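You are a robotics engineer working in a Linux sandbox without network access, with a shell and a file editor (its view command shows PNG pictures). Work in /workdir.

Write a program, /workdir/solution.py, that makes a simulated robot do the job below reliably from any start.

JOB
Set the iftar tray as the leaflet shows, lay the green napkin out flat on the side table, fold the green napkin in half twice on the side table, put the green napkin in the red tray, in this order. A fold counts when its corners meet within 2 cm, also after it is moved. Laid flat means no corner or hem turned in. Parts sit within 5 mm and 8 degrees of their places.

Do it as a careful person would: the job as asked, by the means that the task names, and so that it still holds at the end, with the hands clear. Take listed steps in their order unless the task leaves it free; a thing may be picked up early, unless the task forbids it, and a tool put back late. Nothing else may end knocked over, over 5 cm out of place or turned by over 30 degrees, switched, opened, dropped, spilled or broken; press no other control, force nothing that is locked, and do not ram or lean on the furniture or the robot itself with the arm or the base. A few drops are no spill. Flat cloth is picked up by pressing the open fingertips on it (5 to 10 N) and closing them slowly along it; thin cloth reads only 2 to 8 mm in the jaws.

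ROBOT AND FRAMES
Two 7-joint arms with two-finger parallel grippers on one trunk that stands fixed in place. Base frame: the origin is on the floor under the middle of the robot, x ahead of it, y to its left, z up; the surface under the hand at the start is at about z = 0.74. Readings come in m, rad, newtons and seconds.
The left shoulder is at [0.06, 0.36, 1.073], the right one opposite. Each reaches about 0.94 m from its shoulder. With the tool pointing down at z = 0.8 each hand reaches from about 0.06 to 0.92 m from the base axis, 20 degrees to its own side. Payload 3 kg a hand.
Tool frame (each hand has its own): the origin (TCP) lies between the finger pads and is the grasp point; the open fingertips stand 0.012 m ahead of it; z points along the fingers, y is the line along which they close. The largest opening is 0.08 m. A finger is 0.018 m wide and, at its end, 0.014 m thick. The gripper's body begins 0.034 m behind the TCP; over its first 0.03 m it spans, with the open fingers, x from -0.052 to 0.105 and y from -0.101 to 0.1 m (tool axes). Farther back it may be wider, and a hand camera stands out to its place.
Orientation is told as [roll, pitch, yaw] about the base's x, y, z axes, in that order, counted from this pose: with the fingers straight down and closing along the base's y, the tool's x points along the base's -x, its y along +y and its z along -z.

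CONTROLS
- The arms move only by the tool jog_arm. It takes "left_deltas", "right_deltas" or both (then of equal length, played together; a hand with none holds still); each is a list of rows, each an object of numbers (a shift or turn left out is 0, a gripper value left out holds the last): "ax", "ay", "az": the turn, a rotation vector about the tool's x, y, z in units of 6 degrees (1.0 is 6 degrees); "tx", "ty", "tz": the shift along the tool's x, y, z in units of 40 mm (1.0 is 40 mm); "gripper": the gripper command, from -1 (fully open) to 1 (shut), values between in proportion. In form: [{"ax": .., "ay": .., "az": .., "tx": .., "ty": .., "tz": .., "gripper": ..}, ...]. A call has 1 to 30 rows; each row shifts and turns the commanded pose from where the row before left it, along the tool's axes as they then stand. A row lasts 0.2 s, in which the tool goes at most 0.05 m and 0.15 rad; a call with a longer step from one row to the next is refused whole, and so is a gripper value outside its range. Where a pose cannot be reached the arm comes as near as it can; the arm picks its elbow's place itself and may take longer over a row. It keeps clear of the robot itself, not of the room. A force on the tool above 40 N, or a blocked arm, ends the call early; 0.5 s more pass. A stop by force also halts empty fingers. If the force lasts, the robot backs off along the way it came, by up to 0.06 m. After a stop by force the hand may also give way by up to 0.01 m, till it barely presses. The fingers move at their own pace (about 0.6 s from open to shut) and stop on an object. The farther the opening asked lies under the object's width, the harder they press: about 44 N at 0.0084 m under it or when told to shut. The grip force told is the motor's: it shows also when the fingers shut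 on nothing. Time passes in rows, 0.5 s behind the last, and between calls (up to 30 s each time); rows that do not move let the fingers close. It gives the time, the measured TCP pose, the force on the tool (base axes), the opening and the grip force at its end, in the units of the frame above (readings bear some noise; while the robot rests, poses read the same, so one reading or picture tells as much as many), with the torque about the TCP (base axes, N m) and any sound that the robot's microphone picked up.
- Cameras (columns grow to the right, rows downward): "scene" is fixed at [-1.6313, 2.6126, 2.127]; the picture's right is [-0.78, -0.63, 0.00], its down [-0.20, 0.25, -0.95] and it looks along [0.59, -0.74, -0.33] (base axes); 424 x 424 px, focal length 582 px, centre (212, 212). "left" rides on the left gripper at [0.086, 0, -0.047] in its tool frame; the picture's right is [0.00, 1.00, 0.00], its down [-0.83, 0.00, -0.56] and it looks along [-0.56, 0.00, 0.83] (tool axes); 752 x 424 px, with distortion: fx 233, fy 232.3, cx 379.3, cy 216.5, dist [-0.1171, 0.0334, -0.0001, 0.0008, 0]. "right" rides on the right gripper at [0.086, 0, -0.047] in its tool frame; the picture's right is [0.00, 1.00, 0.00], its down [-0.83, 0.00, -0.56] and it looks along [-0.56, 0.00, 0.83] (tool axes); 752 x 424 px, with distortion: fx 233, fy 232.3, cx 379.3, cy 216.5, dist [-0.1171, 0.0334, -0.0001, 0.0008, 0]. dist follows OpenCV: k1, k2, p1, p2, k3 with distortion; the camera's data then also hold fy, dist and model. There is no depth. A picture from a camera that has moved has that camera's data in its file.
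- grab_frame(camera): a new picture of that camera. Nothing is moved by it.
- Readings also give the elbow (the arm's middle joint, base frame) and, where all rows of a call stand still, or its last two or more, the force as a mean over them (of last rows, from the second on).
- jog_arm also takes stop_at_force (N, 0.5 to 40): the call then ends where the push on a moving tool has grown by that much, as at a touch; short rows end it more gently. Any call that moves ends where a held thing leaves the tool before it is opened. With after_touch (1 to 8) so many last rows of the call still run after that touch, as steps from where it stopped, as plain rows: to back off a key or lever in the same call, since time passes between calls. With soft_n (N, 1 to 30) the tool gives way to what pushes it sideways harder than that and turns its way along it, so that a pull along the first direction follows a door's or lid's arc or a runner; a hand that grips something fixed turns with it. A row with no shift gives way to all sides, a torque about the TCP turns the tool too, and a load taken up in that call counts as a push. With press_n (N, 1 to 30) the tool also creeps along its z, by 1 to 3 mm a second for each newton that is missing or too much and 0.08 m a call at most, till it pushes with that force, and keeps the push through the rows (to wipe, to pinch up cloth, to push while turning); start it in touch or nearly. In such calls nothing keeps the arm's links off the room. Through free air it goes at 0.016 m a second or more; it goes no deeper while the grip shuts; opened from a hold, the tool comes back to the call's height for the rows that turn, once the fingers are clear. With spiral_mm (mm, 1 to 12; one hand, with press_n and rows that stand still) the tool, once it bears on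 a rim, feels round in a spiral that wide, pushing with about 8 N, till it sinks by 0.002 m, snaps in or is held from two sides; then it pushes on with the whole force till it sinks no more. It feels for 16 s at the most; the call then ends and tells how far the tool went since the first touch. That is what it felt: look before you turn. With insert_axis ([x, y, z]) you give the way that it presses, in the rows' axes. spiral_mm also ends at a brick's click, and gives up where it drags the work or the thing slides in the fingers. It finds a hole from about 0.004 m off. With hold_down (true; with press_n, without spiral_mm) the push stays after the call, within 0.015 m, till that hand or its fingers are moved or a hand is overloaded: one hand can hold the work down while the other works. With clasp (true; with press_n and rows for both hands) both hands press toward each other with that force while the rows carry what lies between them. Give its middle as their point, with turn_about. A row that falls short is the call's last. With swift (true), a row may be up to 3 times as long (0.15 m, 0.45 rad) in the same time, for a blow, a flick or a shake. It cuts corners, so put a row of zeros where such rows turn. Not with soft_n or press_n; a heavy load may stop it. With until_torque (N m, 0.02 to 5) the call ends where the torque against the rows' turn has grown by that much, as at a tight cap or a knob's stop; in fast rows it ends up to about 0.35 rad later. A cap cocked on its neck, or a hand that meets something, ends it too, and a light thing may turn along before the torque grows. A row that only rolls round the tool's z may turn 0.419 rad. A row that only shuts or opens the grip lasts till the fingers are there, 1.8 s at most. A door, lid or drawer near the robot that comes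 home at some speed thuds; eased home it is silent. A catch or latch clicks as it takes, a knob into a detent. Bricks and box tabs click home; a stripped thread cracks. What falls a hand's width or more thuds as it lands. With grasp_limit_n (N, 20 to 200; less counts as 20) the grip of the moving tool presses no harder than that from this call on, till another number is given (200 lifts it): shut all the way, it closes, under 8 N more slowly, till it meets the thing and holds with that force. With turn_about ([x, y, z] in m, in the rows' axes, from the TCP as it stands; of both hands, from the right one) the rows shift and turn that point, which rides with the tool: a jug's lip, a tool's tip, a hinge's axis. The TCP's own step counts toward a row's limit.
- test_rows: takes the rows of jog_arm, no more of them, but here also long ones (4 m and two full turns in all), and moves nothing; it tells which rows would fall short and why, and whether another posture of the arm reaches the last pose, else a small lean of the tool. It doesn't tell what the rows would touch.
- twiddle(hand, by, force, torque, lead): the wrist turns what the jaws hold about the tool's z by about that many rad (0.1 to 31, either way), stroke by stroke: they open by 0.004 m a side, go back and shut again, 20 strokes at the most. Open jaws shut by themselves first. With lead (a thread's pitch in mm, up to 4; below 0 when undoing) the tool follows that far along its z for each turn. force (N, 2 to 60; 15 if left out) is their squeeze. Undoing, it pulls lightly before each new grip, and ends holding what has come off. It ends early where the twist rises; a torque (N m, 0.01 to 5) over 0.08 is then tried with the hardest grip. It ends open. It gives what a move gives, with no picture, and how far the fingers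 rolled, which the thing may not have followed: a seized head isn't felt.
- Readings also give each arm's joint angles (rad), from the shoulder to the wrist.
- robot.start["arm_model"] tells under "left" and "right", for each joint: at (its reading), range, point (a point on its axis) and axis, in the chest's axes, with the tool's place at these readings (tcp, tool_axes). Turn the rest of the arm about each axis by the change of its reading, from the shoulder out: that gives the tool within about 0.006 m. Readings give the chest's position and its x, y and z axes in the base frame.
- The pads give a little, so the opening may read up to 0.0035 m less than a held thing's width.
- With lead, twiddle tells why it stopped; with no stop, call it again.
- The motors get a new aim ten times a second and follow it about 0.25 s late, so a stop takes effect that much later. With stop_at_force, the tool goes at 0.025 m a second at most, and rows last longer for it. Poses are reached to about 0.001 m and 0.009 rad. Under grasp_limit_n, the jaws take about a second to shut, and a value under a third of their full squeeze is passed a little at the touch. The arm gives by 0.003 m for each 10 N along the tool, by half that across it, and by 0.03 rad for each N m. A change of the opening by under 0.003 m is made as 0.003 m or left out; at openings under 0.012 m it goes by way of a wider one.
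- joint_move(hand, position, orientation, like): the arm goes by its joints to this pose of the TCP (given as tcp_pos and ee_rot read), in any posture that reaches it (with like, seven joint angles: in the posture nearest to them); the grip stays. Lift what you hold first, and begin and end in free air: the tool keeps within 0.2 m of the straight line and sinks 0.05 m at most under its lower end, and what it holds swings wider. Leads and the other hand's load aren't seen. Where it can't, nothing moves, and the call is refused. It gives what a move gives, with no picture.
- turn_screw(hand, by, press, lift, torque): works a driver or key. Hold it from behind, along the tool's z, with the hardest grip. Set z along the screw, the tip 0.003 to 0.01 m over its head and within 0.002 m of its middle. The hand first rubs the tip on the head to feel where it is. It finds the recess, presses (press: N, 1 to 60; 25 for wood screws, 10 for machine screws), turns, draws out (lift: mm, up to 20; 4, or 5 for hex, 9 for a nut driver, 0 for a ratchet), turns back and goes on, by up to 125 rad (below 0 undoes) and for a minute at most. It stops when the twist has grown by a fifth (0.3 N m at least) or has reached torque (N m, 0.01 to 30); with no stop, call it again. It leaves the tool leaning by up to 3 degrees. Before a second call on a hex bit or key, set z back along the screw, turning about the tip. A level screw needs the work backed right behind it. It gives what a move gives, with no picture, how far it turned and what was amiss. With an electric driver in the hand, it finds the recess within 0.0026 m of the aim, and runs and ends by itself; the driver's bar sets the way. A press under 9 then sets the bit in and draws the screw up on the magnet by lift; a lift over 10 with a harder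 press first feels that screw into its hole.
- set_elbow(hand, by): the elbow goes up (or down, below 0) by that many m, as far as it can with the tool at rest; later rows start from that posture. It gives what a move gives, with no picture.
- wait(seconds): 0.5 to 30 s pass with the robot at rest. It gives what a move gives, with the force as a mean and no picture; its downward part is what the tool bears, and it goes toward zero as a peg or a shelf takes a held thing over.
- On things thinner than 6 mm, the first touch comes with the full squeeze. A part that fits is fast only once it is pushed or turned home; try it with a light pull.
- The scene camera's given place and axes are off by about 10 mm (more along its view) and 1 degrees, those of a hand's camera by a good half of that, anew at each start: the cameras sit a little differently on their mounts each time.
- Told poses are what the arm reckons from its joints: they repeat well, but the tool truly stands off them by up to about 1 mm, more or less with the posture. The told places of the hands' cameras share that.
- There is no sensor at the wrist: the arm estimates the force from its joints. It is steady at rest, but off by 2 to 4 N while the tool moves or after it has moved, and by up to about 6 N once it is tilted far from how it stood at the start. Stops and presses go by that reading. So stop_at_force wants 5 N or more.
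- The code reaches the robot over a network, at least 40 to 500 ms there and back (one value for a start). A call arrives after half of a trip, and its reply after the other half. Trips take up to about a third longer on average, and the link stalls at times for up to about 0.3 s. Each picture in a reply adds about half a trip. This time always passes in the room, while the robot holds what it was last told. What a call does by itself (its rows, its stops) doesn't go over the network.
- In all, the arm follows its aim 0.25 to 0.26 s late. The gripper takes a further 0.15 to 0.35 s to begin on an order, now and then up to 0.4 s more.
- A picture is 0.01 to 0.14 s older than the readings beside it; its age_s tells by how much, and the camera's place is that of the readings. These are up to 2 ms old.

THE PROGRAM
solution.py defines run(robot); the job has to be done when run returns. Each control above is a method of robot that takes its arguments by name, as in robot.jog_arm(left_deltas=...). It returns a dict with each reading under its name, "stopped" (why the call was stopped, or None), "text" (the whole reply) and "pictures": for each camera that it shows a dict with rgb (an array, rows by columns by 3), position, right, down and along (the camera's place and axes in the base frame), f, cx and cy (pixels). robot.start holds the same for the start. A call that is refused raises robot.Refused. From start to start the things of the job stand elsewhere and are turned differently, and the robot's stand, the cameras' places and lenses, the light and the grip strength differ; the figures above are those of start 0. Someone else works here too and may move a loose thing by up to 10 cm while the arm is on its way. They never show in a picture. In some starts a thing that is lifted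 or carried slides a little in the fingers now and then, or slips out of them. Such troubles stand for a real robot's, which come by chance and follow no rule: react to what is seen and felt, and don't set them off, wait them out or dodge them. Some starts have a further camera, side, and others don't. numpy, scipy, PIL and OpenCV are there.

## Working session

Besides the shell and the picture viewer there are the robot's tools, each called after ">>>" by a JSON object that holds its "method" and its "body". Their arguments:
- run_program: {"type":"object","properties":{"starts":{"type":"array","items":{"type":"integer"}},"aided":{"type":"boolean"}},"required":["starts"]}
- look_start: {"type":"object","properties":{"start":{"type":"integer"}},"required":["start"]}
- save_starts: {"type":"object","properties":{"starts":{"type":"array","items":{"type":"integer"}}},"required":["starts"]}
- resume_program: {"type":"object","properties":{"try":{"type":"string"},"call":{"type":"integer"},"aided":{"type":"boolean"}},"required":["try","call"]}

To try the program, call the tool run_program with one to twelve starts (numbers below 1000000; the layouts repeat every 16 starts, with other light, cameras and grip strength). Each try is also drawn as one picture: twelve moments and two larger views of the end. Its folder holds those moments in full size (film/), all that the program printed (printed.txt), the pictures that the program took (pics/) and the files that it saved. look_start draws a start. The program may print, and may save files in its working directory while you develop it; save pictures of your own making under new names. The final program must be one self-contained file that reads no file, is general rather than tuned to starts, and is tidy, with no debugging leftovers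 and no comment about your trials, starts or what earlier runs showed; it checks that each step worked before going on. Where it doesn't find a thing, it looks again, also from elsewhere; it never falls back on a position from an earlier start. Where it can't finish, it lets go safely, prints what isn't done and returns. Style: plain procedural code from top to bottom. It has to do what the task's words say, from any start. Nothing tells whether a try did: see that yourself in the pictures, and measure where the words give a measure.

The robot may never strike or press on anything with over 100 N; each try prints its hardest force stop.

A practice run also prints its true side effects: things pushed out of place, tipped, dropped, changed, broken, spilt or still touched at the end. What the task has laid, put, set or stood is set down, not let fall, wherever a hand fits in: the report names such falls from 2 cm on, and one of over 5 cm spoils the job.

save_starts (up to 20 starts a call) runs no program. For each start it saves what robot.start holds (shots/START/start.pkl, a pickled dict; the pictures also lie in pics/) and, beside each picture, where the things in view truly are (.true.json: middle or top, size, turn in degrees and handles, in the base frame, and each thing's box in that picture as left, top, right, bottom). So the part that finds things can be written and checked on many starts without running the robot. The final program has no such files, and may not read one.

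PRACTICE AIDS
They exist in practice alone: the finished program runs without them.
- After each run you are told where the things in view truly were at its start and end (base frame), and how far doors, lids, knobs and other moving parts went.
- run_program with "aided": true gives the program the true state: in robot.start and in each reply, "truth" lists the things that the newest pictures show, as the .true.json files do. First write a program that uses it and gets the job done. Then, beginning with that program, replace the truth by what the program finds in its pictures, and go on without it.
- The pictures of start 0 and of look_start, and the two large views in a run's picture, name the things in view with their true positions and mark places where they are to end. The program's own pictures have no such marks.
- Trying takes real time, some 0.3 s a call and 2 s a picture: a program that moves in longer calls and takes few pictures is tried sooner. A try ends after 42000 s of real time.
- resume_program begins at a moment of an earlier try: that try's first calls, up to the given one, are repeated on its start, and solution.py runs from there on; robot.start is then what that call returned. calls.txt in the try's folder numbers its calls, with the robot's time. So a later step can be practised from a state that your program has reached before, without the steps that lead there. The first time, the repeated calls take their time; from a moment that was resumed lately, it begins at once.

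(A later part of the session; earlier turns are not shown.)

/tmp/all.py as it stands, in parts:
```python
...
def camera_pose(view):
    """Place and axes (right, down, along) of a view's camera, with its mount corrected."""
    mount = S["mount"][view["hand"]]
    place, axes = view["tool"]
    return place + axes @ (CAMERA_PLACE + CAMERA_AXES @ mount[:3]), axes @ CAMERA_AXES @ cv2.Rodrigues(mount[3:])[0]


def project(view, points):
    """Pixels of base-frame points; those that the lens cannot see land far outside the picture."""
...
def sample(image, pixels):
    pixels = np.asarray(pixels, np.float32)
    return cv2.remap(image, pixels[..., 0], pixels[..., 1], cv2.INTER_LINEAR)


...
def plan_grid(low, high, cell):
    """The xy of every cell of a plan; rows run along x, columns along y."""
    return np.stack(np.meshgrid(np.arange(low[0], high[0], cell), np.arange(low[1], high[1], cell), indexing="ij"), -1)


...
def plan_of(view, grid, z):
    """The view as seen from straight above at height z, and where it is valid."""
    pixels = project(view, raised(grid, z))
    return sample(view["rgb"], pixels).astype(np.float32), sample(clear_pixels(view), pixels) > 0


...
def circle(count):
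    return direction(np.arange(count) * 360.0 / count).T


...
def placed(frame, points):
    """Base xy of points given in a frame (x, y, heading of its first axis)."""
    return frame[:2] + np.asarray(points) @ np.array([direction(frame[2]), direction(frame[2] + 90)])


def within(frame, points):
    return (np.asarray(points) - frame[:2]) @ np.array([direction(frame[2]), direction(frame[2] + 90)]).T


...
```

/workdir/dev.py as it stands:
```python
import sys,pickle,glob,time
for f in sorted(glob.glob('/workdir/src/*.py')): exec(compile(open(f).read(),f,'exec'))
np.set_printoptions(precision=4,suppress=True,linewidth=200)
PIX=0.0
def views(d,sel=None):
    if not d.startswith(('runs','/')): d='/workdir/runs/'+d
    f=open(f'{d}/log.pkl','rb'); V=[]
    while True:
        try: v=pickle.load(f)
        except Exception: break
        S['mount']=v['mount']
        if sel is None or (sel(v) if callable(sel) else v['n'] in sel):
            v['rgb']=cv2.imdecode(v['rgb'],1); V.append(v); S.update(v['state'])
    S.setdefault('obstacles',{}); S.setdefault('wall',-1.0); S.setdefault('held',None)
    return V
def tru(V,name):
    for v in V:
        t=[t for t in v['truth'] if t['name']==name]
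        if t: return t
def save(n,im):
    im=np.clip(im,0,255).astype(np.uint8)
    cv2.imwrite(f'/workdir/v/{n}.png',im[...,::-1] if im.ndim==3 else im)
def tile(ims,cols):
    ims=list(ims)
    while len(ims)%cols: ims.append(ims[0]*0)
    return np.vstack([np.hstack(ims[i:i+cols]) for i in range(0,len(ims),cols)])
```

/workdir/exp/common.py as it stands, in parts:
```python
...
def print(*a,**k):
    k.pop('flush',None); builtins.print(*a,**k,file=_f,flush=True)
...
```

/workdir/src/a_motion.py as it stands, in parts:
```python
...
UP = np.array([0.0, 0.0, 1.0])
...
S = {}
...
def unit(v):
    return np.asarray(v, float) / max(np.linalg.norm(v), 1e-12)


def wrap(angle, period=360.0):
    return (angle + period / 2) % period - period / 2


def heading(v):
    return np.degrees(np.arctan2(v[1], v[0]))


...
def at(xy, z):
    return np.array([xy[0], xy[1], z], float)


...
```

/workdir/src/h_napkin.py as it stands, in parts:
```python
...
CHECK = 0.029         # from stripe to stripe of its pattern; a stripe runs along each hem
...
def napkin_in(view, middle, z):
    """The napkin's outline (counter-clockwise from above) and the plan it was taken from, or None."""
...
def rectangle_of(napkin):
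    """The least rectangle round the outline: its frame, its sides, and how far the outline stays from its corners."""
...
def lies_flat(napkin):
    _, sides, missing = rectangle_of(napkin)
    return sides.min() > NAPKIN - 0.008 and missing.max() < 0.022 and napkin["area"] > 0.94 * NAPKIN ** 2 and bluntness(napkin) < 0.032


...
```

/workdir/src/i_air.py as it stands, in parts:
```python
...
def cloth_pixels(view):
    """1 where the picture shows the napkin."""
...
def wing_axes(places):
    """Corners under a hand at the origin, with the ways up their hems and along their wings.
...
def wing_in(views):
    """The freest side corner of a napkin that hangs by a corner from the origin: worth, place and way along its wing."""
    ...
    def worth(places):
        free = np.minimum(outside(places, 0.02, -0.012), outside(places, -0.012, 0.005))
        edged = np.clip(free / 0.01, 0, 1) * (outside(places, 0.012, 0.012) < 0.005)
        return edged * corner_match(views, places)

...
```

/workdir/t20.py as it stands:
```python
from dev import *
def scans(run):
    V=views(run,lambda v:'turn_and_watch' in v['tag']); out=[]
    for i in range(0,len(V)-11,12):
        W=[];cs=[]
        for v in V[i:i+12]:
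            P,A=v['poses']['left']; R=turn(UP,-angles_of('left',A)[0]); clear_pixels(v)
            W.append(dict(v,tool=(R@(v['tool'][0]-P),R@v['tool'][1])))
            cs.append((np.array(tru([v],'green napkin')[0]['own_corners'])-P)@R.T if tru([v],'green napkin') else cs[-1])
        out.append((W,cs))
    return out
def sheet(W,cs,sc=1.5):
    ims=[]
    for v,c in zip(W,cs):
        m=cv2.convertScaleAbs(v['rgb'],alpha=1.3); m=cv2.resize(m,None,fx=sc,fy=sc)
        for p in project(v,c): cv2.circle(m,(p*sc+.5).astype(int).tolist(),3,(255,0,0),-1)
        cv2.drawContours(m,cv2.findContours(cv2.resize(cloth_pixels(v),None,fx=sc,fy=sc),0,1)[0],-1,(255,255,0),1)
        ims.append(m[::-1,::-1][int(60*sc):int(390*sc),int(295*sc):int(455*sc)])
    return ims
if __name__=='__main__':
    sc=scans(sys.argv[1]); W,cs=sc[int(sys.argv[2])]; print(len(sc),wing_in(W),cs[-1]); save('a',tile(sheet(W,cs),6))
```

View /workdir/v/a.png

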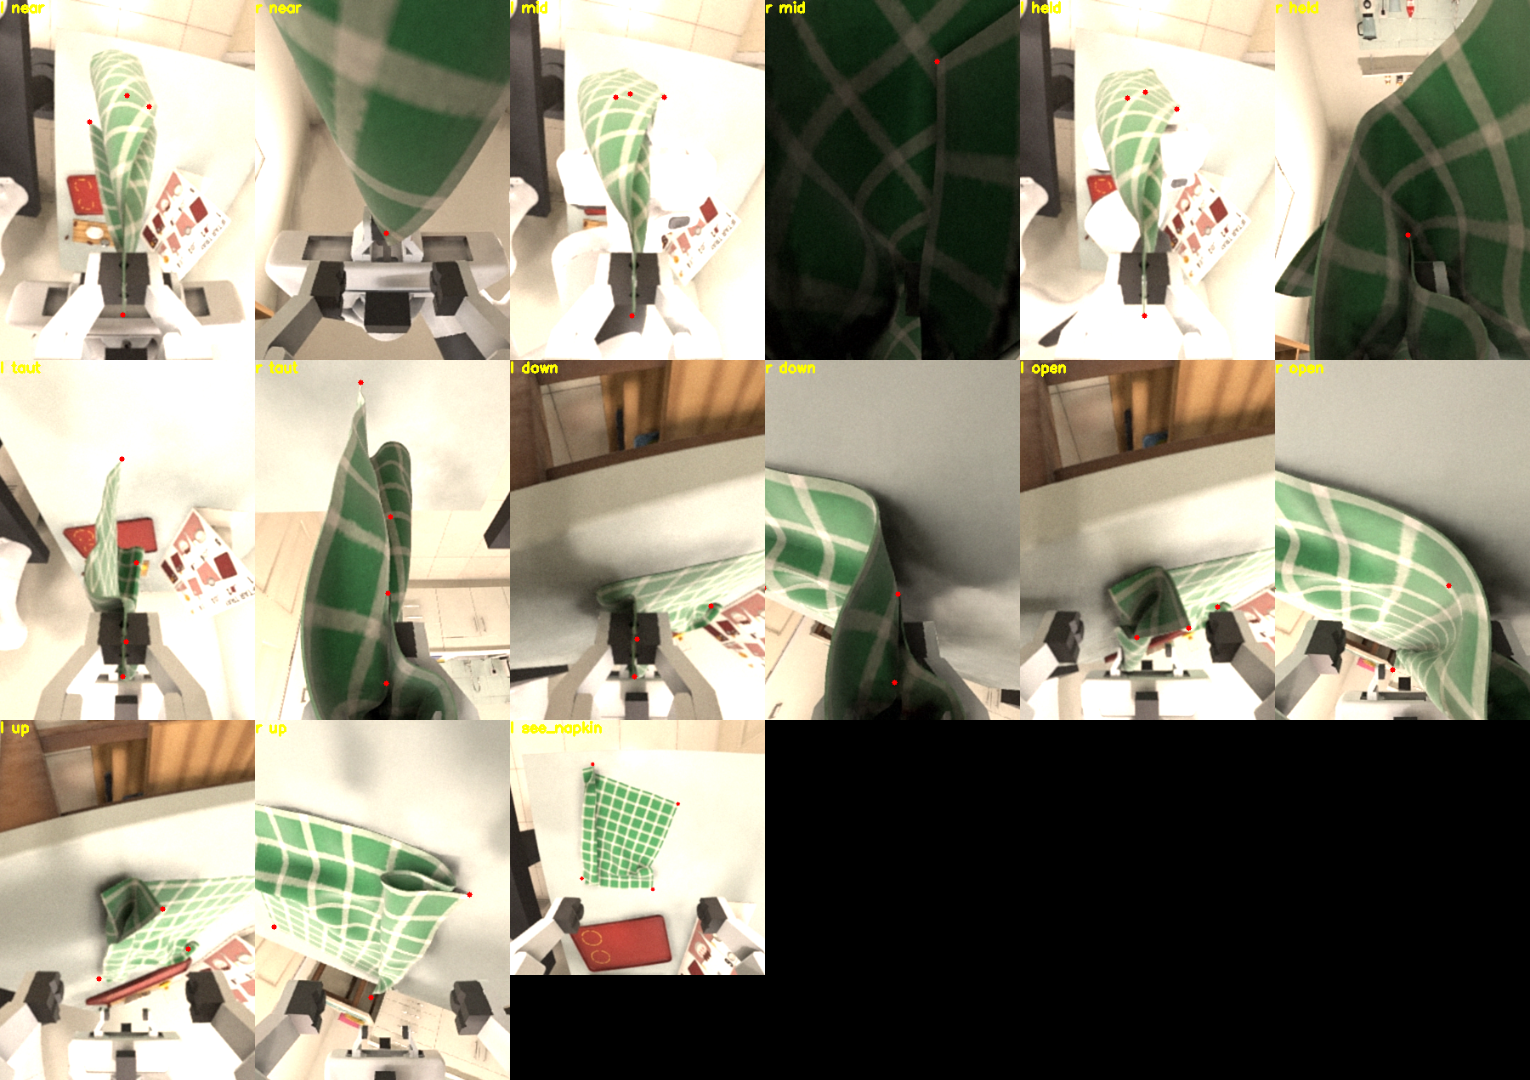

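```bash
cd /workdir
cat t21.py t22.py | head -60; ls -la /tmp/scans.pkl
```

```text
from t20 import *
ALL=[]
for s in (0,1,2,3,4,6,7,8,9,10,11,14):
    for k,(W,cs) in enumerate(scans(f'037_start{s}')):
        C=np.median(cs[1:],0); r=np.linalg.norm(C,axis=1); ALL.append((f'{s}.{k}',[{x:v[x] for x in v if x not in('truth','poses','state')} for v in W],C[np.argsort(r)],{h:m.copy() for h,m in S['mount'].items()}))
pickle.dump(ALL,open('/tmp/scans.pkl','wb')); print(len(ALL))
ims=[]
for name,W,C,m in ALL:
    if name in('10.2','10.0','0.0','8.0','2.0','11.0'):
        for v in W[0:12:2]:
            red, green, blue = np.moveaxis(cv2.GaussianBlur(v["rgb"].astype(np.float32), (0, 0), 0.8), -1, 0)
            g=(green-red)/(green+15); plain=np.median(g[np.abs(g)<0.15])
            a=cv2.applyColorMap(np.clip((g-plain)*800+40,0,255).astype(np.uint8),cv2.COLORMAP_JET)[...,::-1]
            ims.append(np.hstack([v['rgb'][::-1,::-1][110:370,305:445],a[::-1,::-1][110:370,305:445]]))
save('a',tile(ims,6))
from dev import *
from multiprocessing import Pool
cv2.setNumThreads(1)
ALL=pickle.load(open('/tmp/scans.pkl','rb'))
def green_of(view):
    red, green, blue = np.moveaxis(cv2.GaussianBlur(view["rgb"].astype(np.float32), (0, 0), 0.8), -1, 0)
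    return (green - red) / (green + 15), green > 1.08 * blue
def masks(W,more):
    G=[green_of(v) for v in W]
    least=np.min([cv2.GaussianBlur(g,(0,0),1.5) for g,_ in G],0)
    for v,(g,nb) in zip(W,G):
        plain=np.median(g[np.abs(g)<0.15])
        thr=np.clip(cv2.dilate(least,np.ones((5,5)))+more,plain+more,plain+0.14)
        mask=((g>thr)&nb).astype(np.uint8)
        mask = cv2.morphologyEx(mask, cv2.MORPH_OPEN, np.ones((2, 2)))
        mask = cv2.morphologyEx(mask, cv2.MORPH_CLOSE, cv2.getStructuringElement(cv2.MORPH_ELLIPSE, (21, 21)))
        v["cloth"] = cv2.fillPoly(mask, cv2.findContours(mask, cv2.RETR_EXTERNAL, cv2.CHAIN_APPROX_SIMPLE)[0], 1)
        v["paleness"] = -g
        v["off_cloth"] = ndimage.distance_transform_edt(1 - v["cloth"]).astype(np.float32) * clear_pixels(v)
def job(i):
    name,W,C,m=ALL[i]; S['mount']=m; o=f'{name:5} r{(np.linalg.norm(C[1:3],axis=1)*1000).round()}'
    for more in (0.14,0.08):
        masks(W,more); w,c,d=wing_in(W)
        o+=f' | {w:.2f} e{1000*np.linalg.norm(C[1:3]-c,axis=1).min():3.0f} off {(off_cloth(W,C[1:3])*1000).round()}' if c is not None else ' | none'
    return o
if __name__=='__main__':
    t=time.time()
    for o in Pool(2).map(job,range(len(ALL))): print(o)
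    print(time.time()-t)
-rw-r--r-- 1 agent agent 428884157 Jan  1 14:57 /tmp/scans.pkl
```

```bash
cd /workdir; cat > t21.py <<'E'
from t20 import *
import os
def add(ALL,run,s):
    for k,(W,cs) in enumerate(scans(f'{run}_start{s}')):
        C=np.median(cs[1:],0); C=np.roll(C,-np.linalg.norm(C,axis=1).argmin(),0)
        ALL.append((f'{s}.{k}',[dict({x:v[x] for x in v if x not in('truth','poses','state','clear','rgb')},jpg=cv2.imencode('.png',v['rgb'][:,240:520])[1]) for v in W],C,{h:m.copy() for h,m in S['mount'].items()}))
if __name__=='__main__':
    ALL=[]
    for s in (0,1,2,3,4,6,7,8,9,10,11,14): add(ALL,'037',s)
    for s in (48,50,51,53,56,58,60,62,68): add(ALL,'086',s)
    pickle.dump(ALL,open('/workdir/scans.pkl','wb')); print(len(ALL))
E
python3 t21.py; rm /tmp/scans.pkl; cat > wd.py <<'E'
from dev import *
from multiprocessing import Pool
cv2.setNumThreads(1)
ALL=pickle.load(open('/workdir/scans.pkl','rb'))
def load(i):
    name,W,C,m=ALL[i] if isinstance(i,int) else [a for a in ALL if a[0]==i][0]; S['mount']=m
    return name,[dict(v,rgb=np.pad(cv2.imdecode(v['jpg'],1),((0,0),(240,232),(0,0)),mode='edge')) for v in W],C
E
cat > t22.py <<'E'
from wd import *
def job(i):
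    name,W,C=load(i); w,c,d=wing_in(W); mm=lambda a:str((np.asarray(a)*1000).round().astype(int).tolist()).replace(' ','')
    o=f'{name:5} tip{mm(C[0])} B{mm(C[1])} D{mm(C[3])} '
    return o+(f'w{w:.2f} {mm(c)} h{heading(d):.0f} e{1000*np.linalg.norm(C[[1,3]]-c,axis=1).min():.0f}' if c is not None else 'none')
if __name__=='__main__':
    t=time.time()
    for o in Pool(2).map(job,range(len(ALL))): print(o)
    print(time.time()-t)
E
python3 t22.py
```

```text
49
0.0   tip[0,0,16] B[8,-33,-263] D[-1,40,-279] w1.16 [-72,-35,-269] h-25 e81
0.1   tip[0,0,16] B[13,-35,-265] D[2,39,-278] w1.43 [-74,-29,-269] h-38 e87
0.2   tip[2,0,13] B[-14,-74,-276] D[31,46,-268] w2.14 [-9,-73,-281] h60 e7
1.0   tip[8,0,9] B[-53,-6,-285] D[-34,-40,-284] w1.97 [-31,-45,-287] h-5 e7
1.1   tip[8,0,10] B[-53,-7,-285] D[-34,-41,-284] w1.90 [-29,-48,-291] h-2 e11
1.2   tip[15,0,19] B[10,52,-282] D[-29,57,-263] w1.51 [9,57,-277] h-33 e7
2.0   tip[-10,0,13] B[-9,45,-271] D[10,13,-275] w1.06 [40,-48,-257] h177 e70
2.1   tip[-11,0,12] B[-9,45,-271] D[10,11,-277] w1.00 [59,47,-280] h173 e61
3.0   tip[5,0,18] B[34,-67,-269] D[-4,49,-268] w2.14 [37,-71,-272] h64 e6
4.0   tip[10,0,14] B[-6,51,-278] D[15,6,-264] w1.33 [53,58,-290] h-58 e61
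4.1   tip[11,0,13] B[-6,52,-279] D[15,4,-264] w1.35 [62,48,-287] h161 e68
6.0   tip[2,0,1] B[-43,-20,-291] D[-29,64,-295] w1.83 [-40,-19,-296] h-30 e6
6.1   tip[3,0,1] B[-43,-19,-292] D[-28,64,-295] w2.23 [-41,-19,-297] h-28 e6
7.0   tip[-5,0,14] B[6,63,-279] D[-18,-67,-268] w1.67 [-20,-61,-275] h34 e9
7.1   tip[-11,0,14] B[-18,-57,-266] D[-49,64,-282] w2.66 [-45,63,-288] h-75 e8
7.2   tip[-9,0,14] B[-18,-58,-266] D[-46,64,-282] w2.20 [-44,62,-285] h-74 e4
8.0   tip[3,0,21] B[12,-88,-259] D[7,-47,-275] w3.25 [32,-88,-259] h136 e20
8.1   tip[3,0,20] B[12,-87,-259] D[6,-46,-276] w3.33 [30,-90,-259] h130 e18
9.0   tip[5,-1,18] B[20,-59,-271] D[-7,35,-270] w1.75 [22,-63,-272] h50 e5
10.0  tip[0,-1,26] B[-1,47,-258] D[-57,-41,-267] w1.74 [64,38,-269] h174 e67
10.1  tip[0,-1,26] B[1,49,-260] D[-58,-39,-267] w2.06 [68,33,-270] h161 e69
10.2  tip[-8,2,16] B[49,-63,-255] D[-28,61,-279] w1.50 [-33,63,-280] h-95 e5
10.3  tip[-8,2,16] B[46,-62,-257] D[-27,60,-280] w1.27 [51,-63,-254] h75 e6
11.0  tip[-4,0,16] B[-29,32,-259] D[20,43,-276] w1.13 [-10,52,-269] h22 e29
11.1  tip[-4,0,16] B[-29,31,-261] D[21,43,-276] w1.00 [-61,-14,-246] h-51 e57
11.2  tip[10,4,16] B[22,-33,-252] D[8,-67,-272] w2.05 [9,-71,-274] h44 e5
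14.0  tip[-5,0,14] B[-20,66,-281] D[-13,-73,-268] w2.02 [-11,-75,-269] h41 e3
14.1  tip[0,0,15] B[22,50,-277] D[-33,-61,-274] w2.17 [-29,-63,-278] h30 e7
48.0  tip[-16,0,14] B[-27,46,-287] D[20,-44,-256] w1.70 [-48,-59,-245] h3 e71
48.1  tip[-19,0,12] B[3,-68,-249] D[-47,29,-292] w1.27 [-59,-35,-268] h-44 e69
48.2  tip[-12,5,18] B[-88,20,-278] D[-5,-27,-248] w1.89 [-63,37,-290] h-26 e33
50.0  tip[-19,-6,16] B[-26,0,-242] D[-8,79,-276] w0.99 [-19,73,-276] h-99 e12
51.0  tip[-3,0,15] B[-21,-4,-260] D[9,64,-277] w1.30 [-44,-42,-287] h-31 e52
51.1  tip[-3,0,15] B[-22,-2,-262] D[13,61,-278] w1.13 [-56,-15,-276] h-55 e39
53.0  tip[-1,0,19] B[-6,46,-263] D[-51,-38,-275] w1.87 [-73,50,-288] h21 e71
53.1  tip[3,-1,20] B[-2,29,-270] D[-41,-28,-274] w1.23 [-73,41,-287] h25 e74
53.2  tip[-8,3,15] B[-15,-29,-251] D[4,-59,-276] w1.82 [-58,-36,-288] h-29 e57
56.0  tip[19,0,10] B[27,-53,-289] D[5,37,-269] w2.21 [28,-58,-289] h57 e5
58.0  tip[-17,-2,16] B[-12,25,-253] D[-51,-33,-285] w1.45 [-68,43,-261] h11 e59
58.1  tip[-12,29,-19] B[-34,-49,-223] D[21,15,-309] w1.50 [24,-72,-247] h166 e68
58.2  tip[17,0,11] B[28,47,-262] D[3,69,-281] w1.82 [3,73,-282] h-28 e4
60.0  tip[-4,0,15] B[-19,30,-285] D[21,-94,-264] w2.97 [17,-95,-271] h123 e8
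60.1  tip[20,-13,0] B[24,60,-268] D[12,-69,-302] w1.76 [31,61,-266] h-158 e8
60.2  tip[1,0,21] B[-3,54,-262] D[41,-55,-271] w2.07 [43,-52,-270] h78 e3
62.0  tip[-10,0,13] B[-28,79,-280] D[-61,-13,-265] w2.16 [-29,77,-286] h-98 e7
62.1  tip[-6,0,13] B[-3,62,-283] D[-20,-60,-270] w1.61 [-7,-54,-250] h32 e25
62.2  tip[-4,0,15] B[-22,-29,-280] D[-45,85,-273] w2.21 [-45,86,-277] h-45 e4
62.3  tip[-5,0,15] B[-21,-27,-280] D[-45,84,-274] w2.90 [-42,86,-278] h-56 e6
68.0  tip[4,0,17] B[30,-67,-271] D[-10,44,-264] w2.14 [34,-70,-274] h67 e6
79.41037034988403
```

```bash
cd /workdir; cat > t32.py <<'E'
from wd import *
def front(v,C,w=0.1,lo=-0.36,hi=-0.12,cell=0.00155):
    c=camera_pose(v)[0]; d=unit(at(-c,0)); r=np.cross(d,UP)
    g=plan_grid([-hi,-w],[-lo,w],cell); P=g[...,1:]*r-g[...,:1]*UP
    m=sample(v['rgb'],project(v,P)).astype(np.float32); m=np.clip(255*(m/255)**0.7*1.1,0,255).astype(np.uint8)
    for p,col in zip(C,((255,0,0),(0,0,255),(255,255,0))):
        q=c+(p-c)*(-c@d)/((p-c)@d); cv2.circle(m,(int((q@r+w)/cell),int((hi-q[2])/cell)),2,col,-1)
    return m
if __name__=='__main__':
    ims=[]
    for n in sys.argv[1:]:
        name,W,C=load(n); row=[front(v,C[[1,3]]) for v in W]; cv2.putText(row[0],name,(2,14),0,0.5,(255,255,0),1); ims+=row
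    save('a',tile(ims,12))
E
python3 t32.py 0.0 2.0 4.0 10.0 48.0 53.0 58.0
```

```text
(no output)
```

View /workdir/v/a.png

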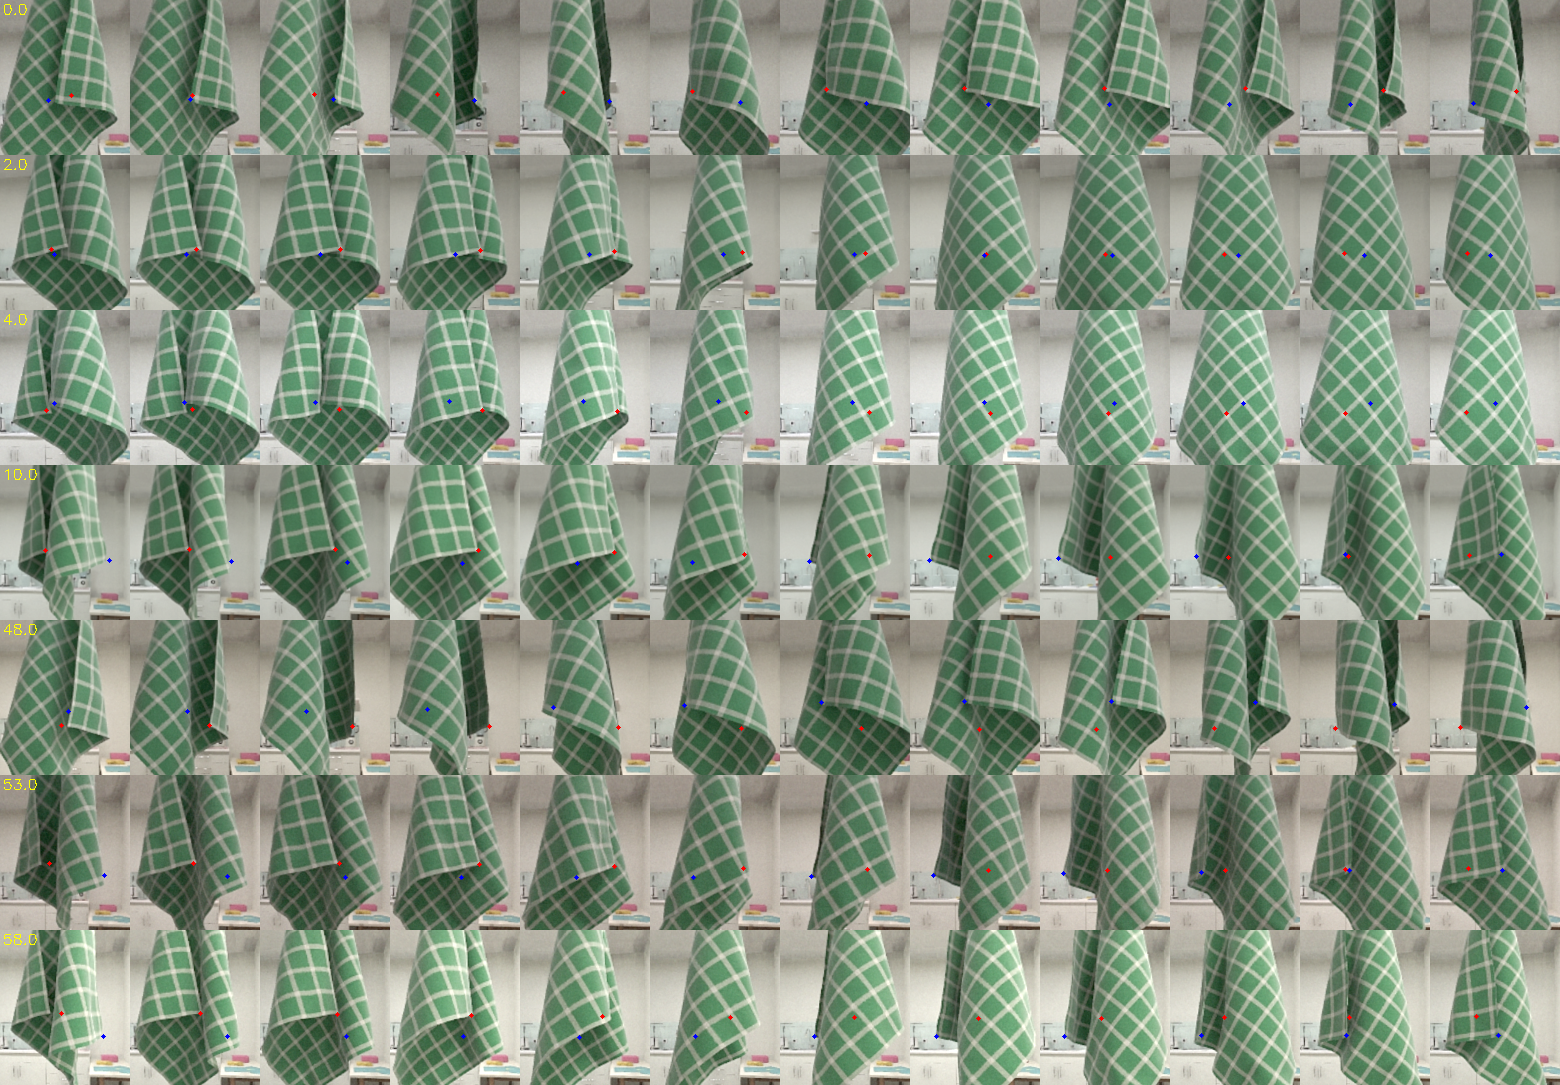

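```bash
cd /workdir
cat > t33.py <<'E'
from wd import *
ROWS=16
def corner_fits(views, places):
    corners, ups, wings = wing_axes(places)
    up, along = 0.005 + CHECK / 4 * np.arange(-4, ROWS+2), 0.005 + CHECK / 4 * np.arange(-4, 7)
    stripes = [np.arange(n) % 4 == 0 for n in (ROWS+2, 7)]
    pattern = (stripes[0][:, None] | stripes[1]).astype(np.float32); pattern = (pattern - pattern.mean()) / pattern.std()
    fits=[]
    for view in views:
        ends=project(view,corners[:,None]+np.stack([0*ups,0.12*ups,0.04*wings],1)).astype(np.float32)
        depth=(np.stack([corners,corners+0.12*ups],1)-camera_pose(view)[0])@camera_pose(view)[1][:,2]
        part=up/0.12; part=(part*depth[:,1:]/(part*depth[:,1:]+(1-part)*depth[:,:1])).astype(np.float32)
        pixels=ends[:,None,None,0]+part[:,:,None,None]*(ends[:,1]-ends[:,0])[:,None,None]+(along/0.04).astype(np.float32)[:,None]*(ends[:,2]-ends[:,0])[:,None,None]
        pale=sample(view['paleness'],pixels.reshape(len(places),-1,2)).reshape(pixels.shape[:3])
        inside=pale[:,4:,4:]; spread=inside.std((1,2))+0.01
        fit=1
        for rows,s in ((pale,stripes[0]),(pale.swapaxes(1,2)[:,:,:14],stripes[1])):
            p=((s-s.mean())/s.std()/len(s)).astype(np.float32); strength=p@rows[:,4:]
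            on=strength[:,4:][:,np.arange(strength.shape[1]-4)%4!=0].mean(1)
            fit=fit*np.maximum(on-np.maximum(strength[:,:3].mean(1),0),0)/spread
        fits.append(fit*np.maximum((inside*pattern).mean((1,2))/spread,0)**2)
    return np.array(fits)
def polish(W,places,worth,rounds=((100,1.0),(40,0.7),(15,0.4),(8,0.25))):
    chance=np.random.default_rng(0)
    for keep,scatter in rounds:
        places=places[np.argsort(-worth(places))[:keep]]
        steps=chance.normal(size=(25*len(places),5))*[0.0025,0.0025,0.0025,8,0.03]
        places=np.vstack([places,np.repeat(places,25,0)+scatter*steps])
    w=worth(places); return w.max(),places[w.argmax()]
def job(i):
    name,W,C=load(i); [cloth_pixels(v) for v in W]; worth=lambda p:corner_fits(W,p).sum(0); o=f'{name:5}'
    def near(c):
        P=np.array([[c[0]+a,c[1]+b,np.linalg.norm(c)+d,h,s] for a in(-.004,0,.004) for b in(-.004,0,.004) for d in(-.003,0.003) for h in range(0,360,15) for s in(-.06,0,.06)])
        w,p=polish(W,P,worth); cc=wing_axes(p[None])[0][0]
        return f' | w{w:.2f} e{1000*np.linalg.norm(cc-c):2.0f} r{1000*p[2]:.0f} h{wrap(p[3]):4.0f} s{p[4]:5.2f}'
    for c in C[[1,3]]: o+=near(c)
    w,c,d=wing_in(W)
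    if c is not None and np.linalg.norm(C[[1,3]]-c,axis=1).min()>0.022: o+='  FALSE'+near(c)
    return o
if __name__=='__main__':
    t=time.time()
    for o in Pool(2).map(job,range(0,len(ALL))): print(o)
    print(time.time()-t)
E
python3 t33.py
```

```text
0.0   | w0.11 e11 r266 h   9 s 0.19 | w0.12 e11 r278 h-168 s 0.15  FALSE | w0.08 e 4 r281 h -23 s 0.22
0.1   | w0.09 e 4 r268 h  14 s 0.19 | w0.16 e11 r281 h-172 s 0.13  FALSE | w0.04 e 8 r275 h  20 s-0.14
0.2   | w0.51 e12 r293 h  63 s 0.03 | w0.18 e12 r284 h 179 s 0.07
1.0   | w0.25 e12 r295 h  74 s-0.09 | w0.53 e 5 r291 h  -7 s 0.14
1.1   | w0.20 e 7 r295 h  73 s-0.10 | w0.53 e 4 r291 h  -3 s 0.14
1.2   | w0.14 e13 r283 h -70 s-0.01 | w0.24 e12 r267 h -50 s 0.04
2.0   | w0.17 e 6 r274 h  14 s 0.18 | w0.03 e 9 r272 h 120 s 0.16  FALSE | w0.00 e12 r257 h  74 s 0.04
2.1   | w0.15 e 4 r275 h  15 s 0.15 | w0.02 e 8 r271 h -20 s-0.08  FALSE | w0.06 e 2 r291 h-180 s-0.21
3.0   | w0.13 e 9 r284 h  62 s 0.02 | w0.17 e13 r276 h 179 s 0.18
4.0   | w0.12 e11 r288 h  14 s 0.15 | w0.19 e11 r259 h 129 s 0.14  FALSE | w0.20 e 6 r299 h -67 s 0.19
4.1   | w0.25 e 6 r287 h  19 s 0.18 | w0.02 e16 r278 h -31 s-0.03  FALSE | w0.24 e11 r300 h -76 s 0.21
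6.0   | w0.43 e 8 r299 h  -4 s 0.05 | w0.33 e17 r307 h -96 s 0.04
6.1   | w0.43 e11 r300 h  -3 s 0.05 | w0.31 e13 r312 h -90 s 0.07
7.0   | w0.07 e14 r290 h-134 s-0.06 | w0.67 e11 r283 h  56 s 0.03
7.1   | w0.02 e18 r282 h 138 s-0.10 | w0.54 e13 r297 h -26 s-0.07
7.2   | w0.01 e16 r266 h  33 s-0.04 | w0.52 e16 r297 h -20 s-0.06
8.0   | w0.80 e10 r278 h  90 s-0.04 | w0.35 e 7 r274 h  54 s 0.07
8.1   | w0.78 e 9 r278 h  91 s-0.05 | w0.35 e15 r279 h  57 s 0.03
9.0   | w0.12 e 7 r283 h  35 s 0.06 | w0.15 e 7 r277 h 161 s 0.18
10.0  | w0.23 e10 r263 h -23 s 0.12 | w0.16 e12 r279 h   8 s-0.06  FALSE | w0.03 e14 r275 h-132 s 0.12
10.1  | w0.20 e13 r266 h -29 s 0.10 | w0.18 e 8 r278 h  75 s 0.02  FALSE | w0.04 e 9 r276 h-135 s 0.12
10.2  | w0.06 e 7 r272 h  40 s 0.12 | w0.18 e 8 r292 h  -0 s-0.18
10.3  | w0.08 e 5 r271 h  38 s 0.12 | w0.20 e 7 r290 h  -4 s-0.15
11.0  | w0.36 e 9 r267 h  46 s 0.17 | w0.02 e12 r283 h-179 s 0.04  FALSE | w0.13 e12 r275 h  41 s 0.14
11.1  | w0.39 e 8 r267 h  45 s 0.18 | w0.01 e 4 r278 h  92 s 0.14  FALSE | w0.02 e16 r256 h  12 s-0.07
11.2  | w0.19 e 5 r257 h-153 s 0.16 | w0.17 e 9 r284 h  52 s 0.02
14.0  | w0.17 e10 r296 h  -3 s-0.06 | w0.79 e11 r282 h  58 s 0.04
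14.1  | w0.48 e11 r288 h-169 s 0.12 | w0.59 e11 r287 h  42 s 0.05
48.0  | w0.07 e 6 r292 h  10 s-0.15 | w0.05 e 4 r257 h  19 s 0.14  FALSE | w0.12 e 8 r256 h  21 s 0.17
48.1  | w0.07 e 6 r261 h  21 s 0.16 | w0.22 e10 r298 h  -8 s-0.18  FALSE | w0.19 e 7 r280 h -39 s 0.12
48.2  | w1.02 e11 r297 h  11 s-0.05 | w0.04 e 4 r250 h 166 s-0.16  FALSE | w0.70 e 2 r298 h -20 s-0.03
50.0  | w0.08 e13 r247 h  62 s 0.14 | w0.33 e15 r279 h -97 s 0.03
51.0  | w0.01 e 8 r265 h  33 s-0.17 | w0.08 e11 r284 h-164 s 0.11  FALSE | w0.04 e15 r287 h  55 s-0.11
51.1  | w0.01 e 6 r264 h  43 s-0.16 | w0.12 e14 r279 h-121 s 0.05  FALSE | w0.06 e12 r276 h  11 s-0.13
53.0  | w0.22 e 7 r270 h  -5 s 0.14 | w0.14 e 6 r283 h  99 s 0.05  FALSE | w0.14 e10 r303 h -13 s 0.18
53.1  | w0.17 e 3 r271 h -13 s 0.14 | w0.10 e 8 r278 h  99 s 0.04  FALSE | w0.16 e14 r298 h  62 s 0.13
53.2  | w0.13 e 7 r256 h -49 s 0.21 | w0.36 e12 r287 h 175 s 0.11  FALSE | w0.05 e 8 r296 h -15 s-0.16
56.0  | w0.39 e13 r298 h  66 s 0.09 | w0.15 e 8 r269 h-160 s 0.16
58.0  | w0.34 e 8 r256 h  42 s 0.18 | w0.16 e12 r290 h  84 s 0.07  FALSE | w0.22 e 6 r273 h  11 s 0.09
58.1  | w0.13 e 1 r231 h 108 s-0.17 | w0.59 e 8 r312 h -94 s-0.15  FALSE | w0.18 e12 r255 h  91 s-0.04
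58.2  | w0.15 e10 r270 h 166 s 0.13 | w0.29 e10 r293 h -42 s 0.06
60.0  | w0.07 e 7 r291 h 150 s 0.11 | w1.04 e14 r288 h 108 s-0.02
60.1  | w0.51 e11 r274 h-136 s 0.03 | w0.53 e15 r306 h  77 s-0.02
60.2  | w0.21 e 8 r267 h-155 s 0.09 | w0.33 e 8 r277 h  32 s 0.12
62.0  | w0.36 e16 r299 h -95 s 0.01 | w0.46 e 9 r275 h -13 s 0.06
62.1  | w0.14 e12 r295 h  -4 s-0.11 | w0.69 e10 r280 h  44 s 0.07  FALSE | w0.31 e 7 r253 h  52 s 0.00
62.2  | w0.36 e10 r284 h  12 s 0.11 | w0.79 e 6 r292 h -51 s-0.03
62.3  | w0.39 e 7 r284 h  14 s 0.11 | w1.09 e 3 r293 h -53 s-0.03
68.0  | w0.15 e16 r289 h  42 s 0.08 | w0.17 e 9 r266 h 178 s 0.20
114.90618562698364
```

```bash
cd /workdir; cat > t34.py <<'E'
from t33 import *
ims=[]
for n,k in (('10.0',1),('53.0',3),('3.0',1),('0.0',3),('68.0',1)):
    name,W,C=load(n); [cloth_pixels(v) for v in W]; c=C[k]; worth=lambda p:corner_fits(W,p).sum(0)
    P=np.array([[c[0]+a,c[1]+b,np.linalg.norm(c)+d,h,s] for a in(-.004,0,.004) for b in(-.004,0,.004) for d in(-.003,0.003) for h in range(0,360,15) for s in(-.06,0,.06)])
    w,p=polish(W,P,worth); cc,u,g=[a[0] for a in wing_axes(p[None])]; f=corner_fits(W,p[None])[:,0]
    G=plan_grid([-.15,-.03],[.04,.08],.001); pts=cc-G[...,:1]*u+G[...,1:]*g
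    for v,x in zip(W,f):
        m=cv2.convertScaleAbs(sample(v['rgb'],project(v,pts)),alpha=1.4)
        for a in range(5):
            for b in range(2): cv2.circle(m,(int(30+5+29*b),int(150-5-29*a)),1,(255,0,0),-1)
        cv2.putText(m,f'{x:.2f}',(2,12),0,0.4,(255,255,0),1); ims.append(m)
save('a',cv2.resize(tile(ims,12),None,fx=1.15,fy=1.15))
E
python3 t34.py
```

```text
(no output)
```

View /workdir/v/a.png

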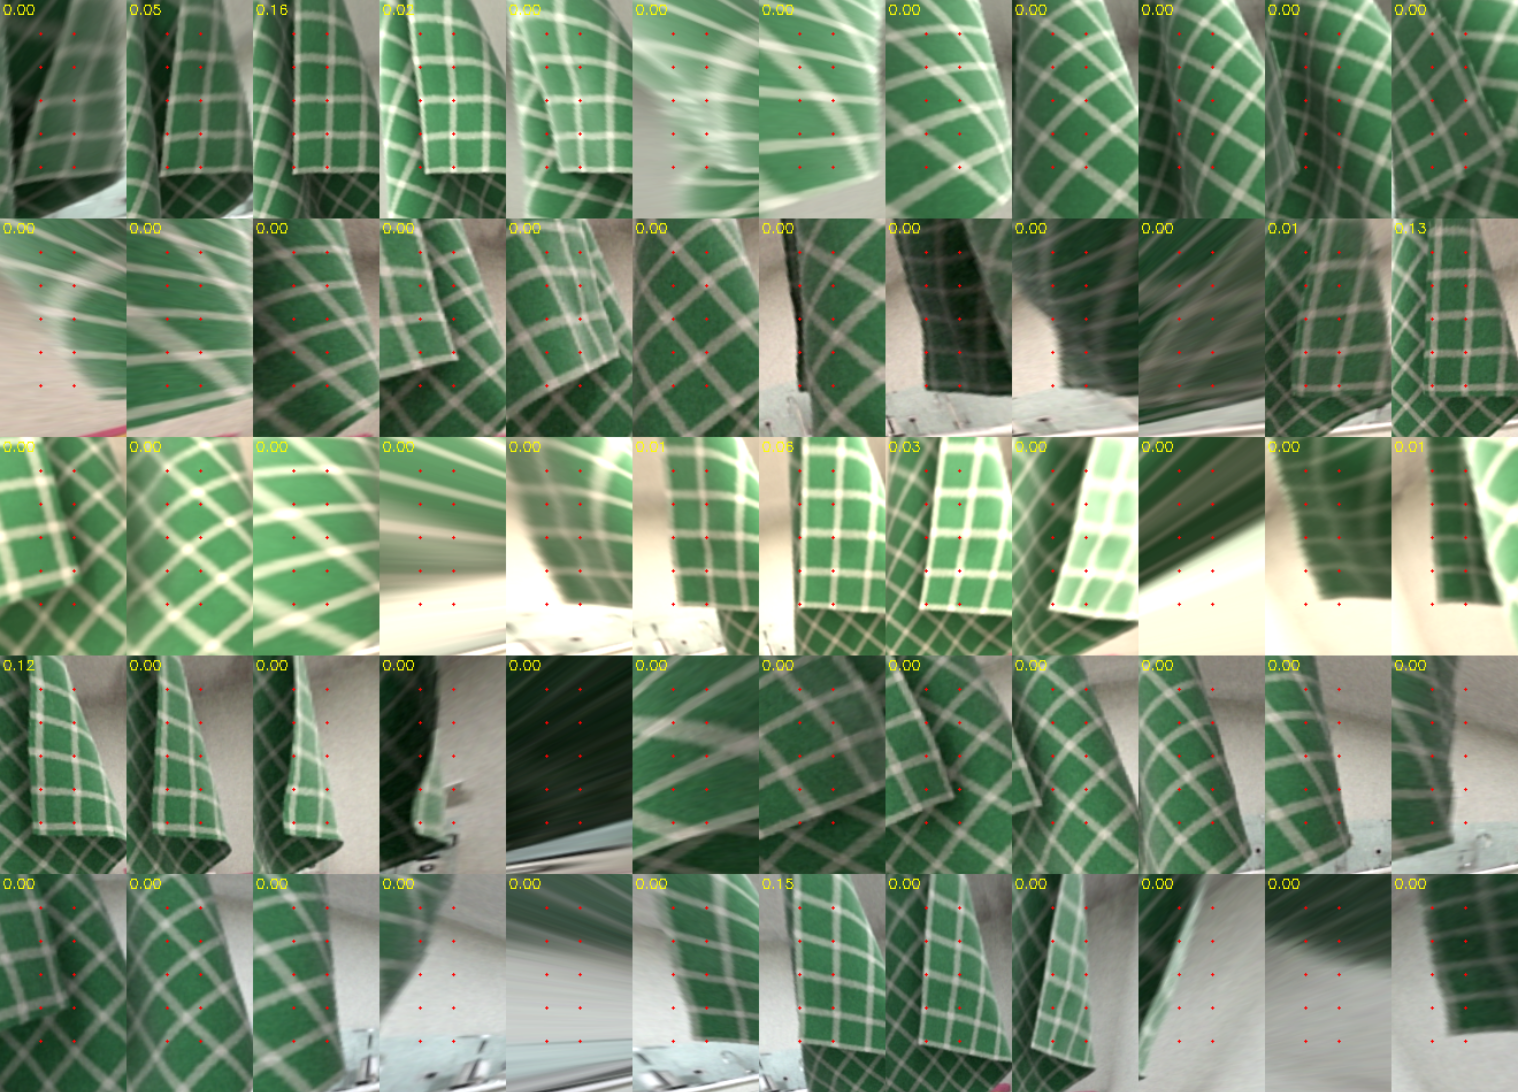

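```bash
cd /workdir; python3 - <<'E'
from t20 import *
for r,k in (('086_start53',0),('086_start68',0),('037_start10',0)):
    W,cs=scans(r)[k]; cs=np.array(cs); d=((cs-np.median(cs,0))*1000).round().astype(int)
    i=np.linalg.norm(cs[0],axis=1).argmin()
    for j in (1,2,3): print(r,j,d[:,(i+j)%4,0],d[:,(i+j)%4,1])
    print([round(float(v['age_s']),2) for v in W], S['mount']['right'])
V=views('086_start68',lambda v:'see_napkin' in v['tag'])
for v in V:
    n=napkin_in(v,np.array(tru([v],'green napkin')[0]['centre'][:2]),.742)
    if n and lies_flat(n):
        F,sd,_=rectangle_of(n); g=placed(F,plan_grid([-.17,-.17],[.17,.17],.0005)); rgb=plan_of(v,g,.741)[0]; L=rgb[...,0]
        from scipy.signal import find_peaks
        for ax in (0,1):
            p=L[100:-100].mean(0) if ax else L[:,100:-100].mean(1); pk,pr=find_peaks(p,prominence=15,width=2); print(sd,pk*.5-170,pr['widths'].mean()*.5)
        save('a',rgb); print(tru([v],'green napkin')[0]['own_corners'],within(F,np.array(tru([v],'green napkin')[0]['own_corners'])[:,:2])); break
E
```

```text
086_start53 1 [ 9 -3  2 -3  0 -2  2 -3  0  1 -1 12] [ 4 -1  2 -2  0 -1  2 -2  1  0 -1  9]
086_start53 2 [ 2  5  0  3  0  0 -1  0 -2 -2  0 -6] [ 3 -3  2  0  0  0  0 -2 -1  0  0 -1]
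086_start53 3 [12 -1 -1  1 -1 -2  2  1 -1  2 -1  4] [-8  0  0 -2  0  0  0 -2  0  1  0  0]
[0.03, 0.02, 0.05, 0.05, 0.02, 0.06, 0.05, 0.05, 0.02, 0.04, 0.04, 0.04] [ 0.0013 -0.0003  0.0069 -0.0177 -0.0029  0.0017]
086_start68 1 [ 7  6 -6  0 -3  1 -1  2 -2 -1  0  2] [-3 -3 -2  0  0  0 -1  1  1  1  0  0]
086_start68 2 [-4  1 -2 -1 -3 -1  0  1  0  1  0  0] [-9 -1  5  1 -1  0  1  1  0  0 -1 -2]
086_start68 3 [ 7 -2 -3 -2  2  0  0  0 -1  0  2  1] [-6  1 -1  0  0  3  0  1  0  0 -1  0]
[0.03, 0.03, 0.03, 0.04, 0.02, 0.03, 0.03, 0.03, 0.05, 0.03, 0.02, 0.02] [-0.0022 -0.001   0.0018  0.0012 -0.0106 -0.0086]
037_start10 1 [ 2  0  1 -1  0 -1  1  0 -1  0  0  2] [-4 -2  1 -2  0  0  1  0  1  0  0  2]
037_start10 2 [ 7  2  0  2  2  1 -1  0 -1  0 -1 -4] [ 5  0  0  1 -1 -1  0 -1  1  0  0  2]
037_start10 3 [ 9  3  0  1  1  1 -1  0 -1  0  0 -2] [-6  0  0  0  0 -1  1  0  1  1  0  1]
[0.05, 0.05, 0.05, 0.04, 0.04, 0.02, 0.04, 0.05, 0.02, 0.03, 0.03, 0.03] [ 0.0003  0.0049  0.0077  0.0022 -0.0017  0.0075]
[0.3029 0.3022] [-142.  -113.   -83.5  -54.   -25.     4.5   34.5   63.5   93.   122.5] 6.4585387510192245
[0.3029 0.3022] [-120.5  -91.5  -63.   -33.5   -4.    25.5   54.5   84.   114.   143.5] 6.656960355221746
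[[0.724, 0.324, 0.741], [0.42, 0.321, 0.741], [0.427, 0.017, 0.741], [0.732, 0.021, 0.741]] [[-0.1488  0.1496]
 [-0.1529 -0.1544]
 [ 0.1512 -0.1544]
 [ 0.1543  0.1506]]
```

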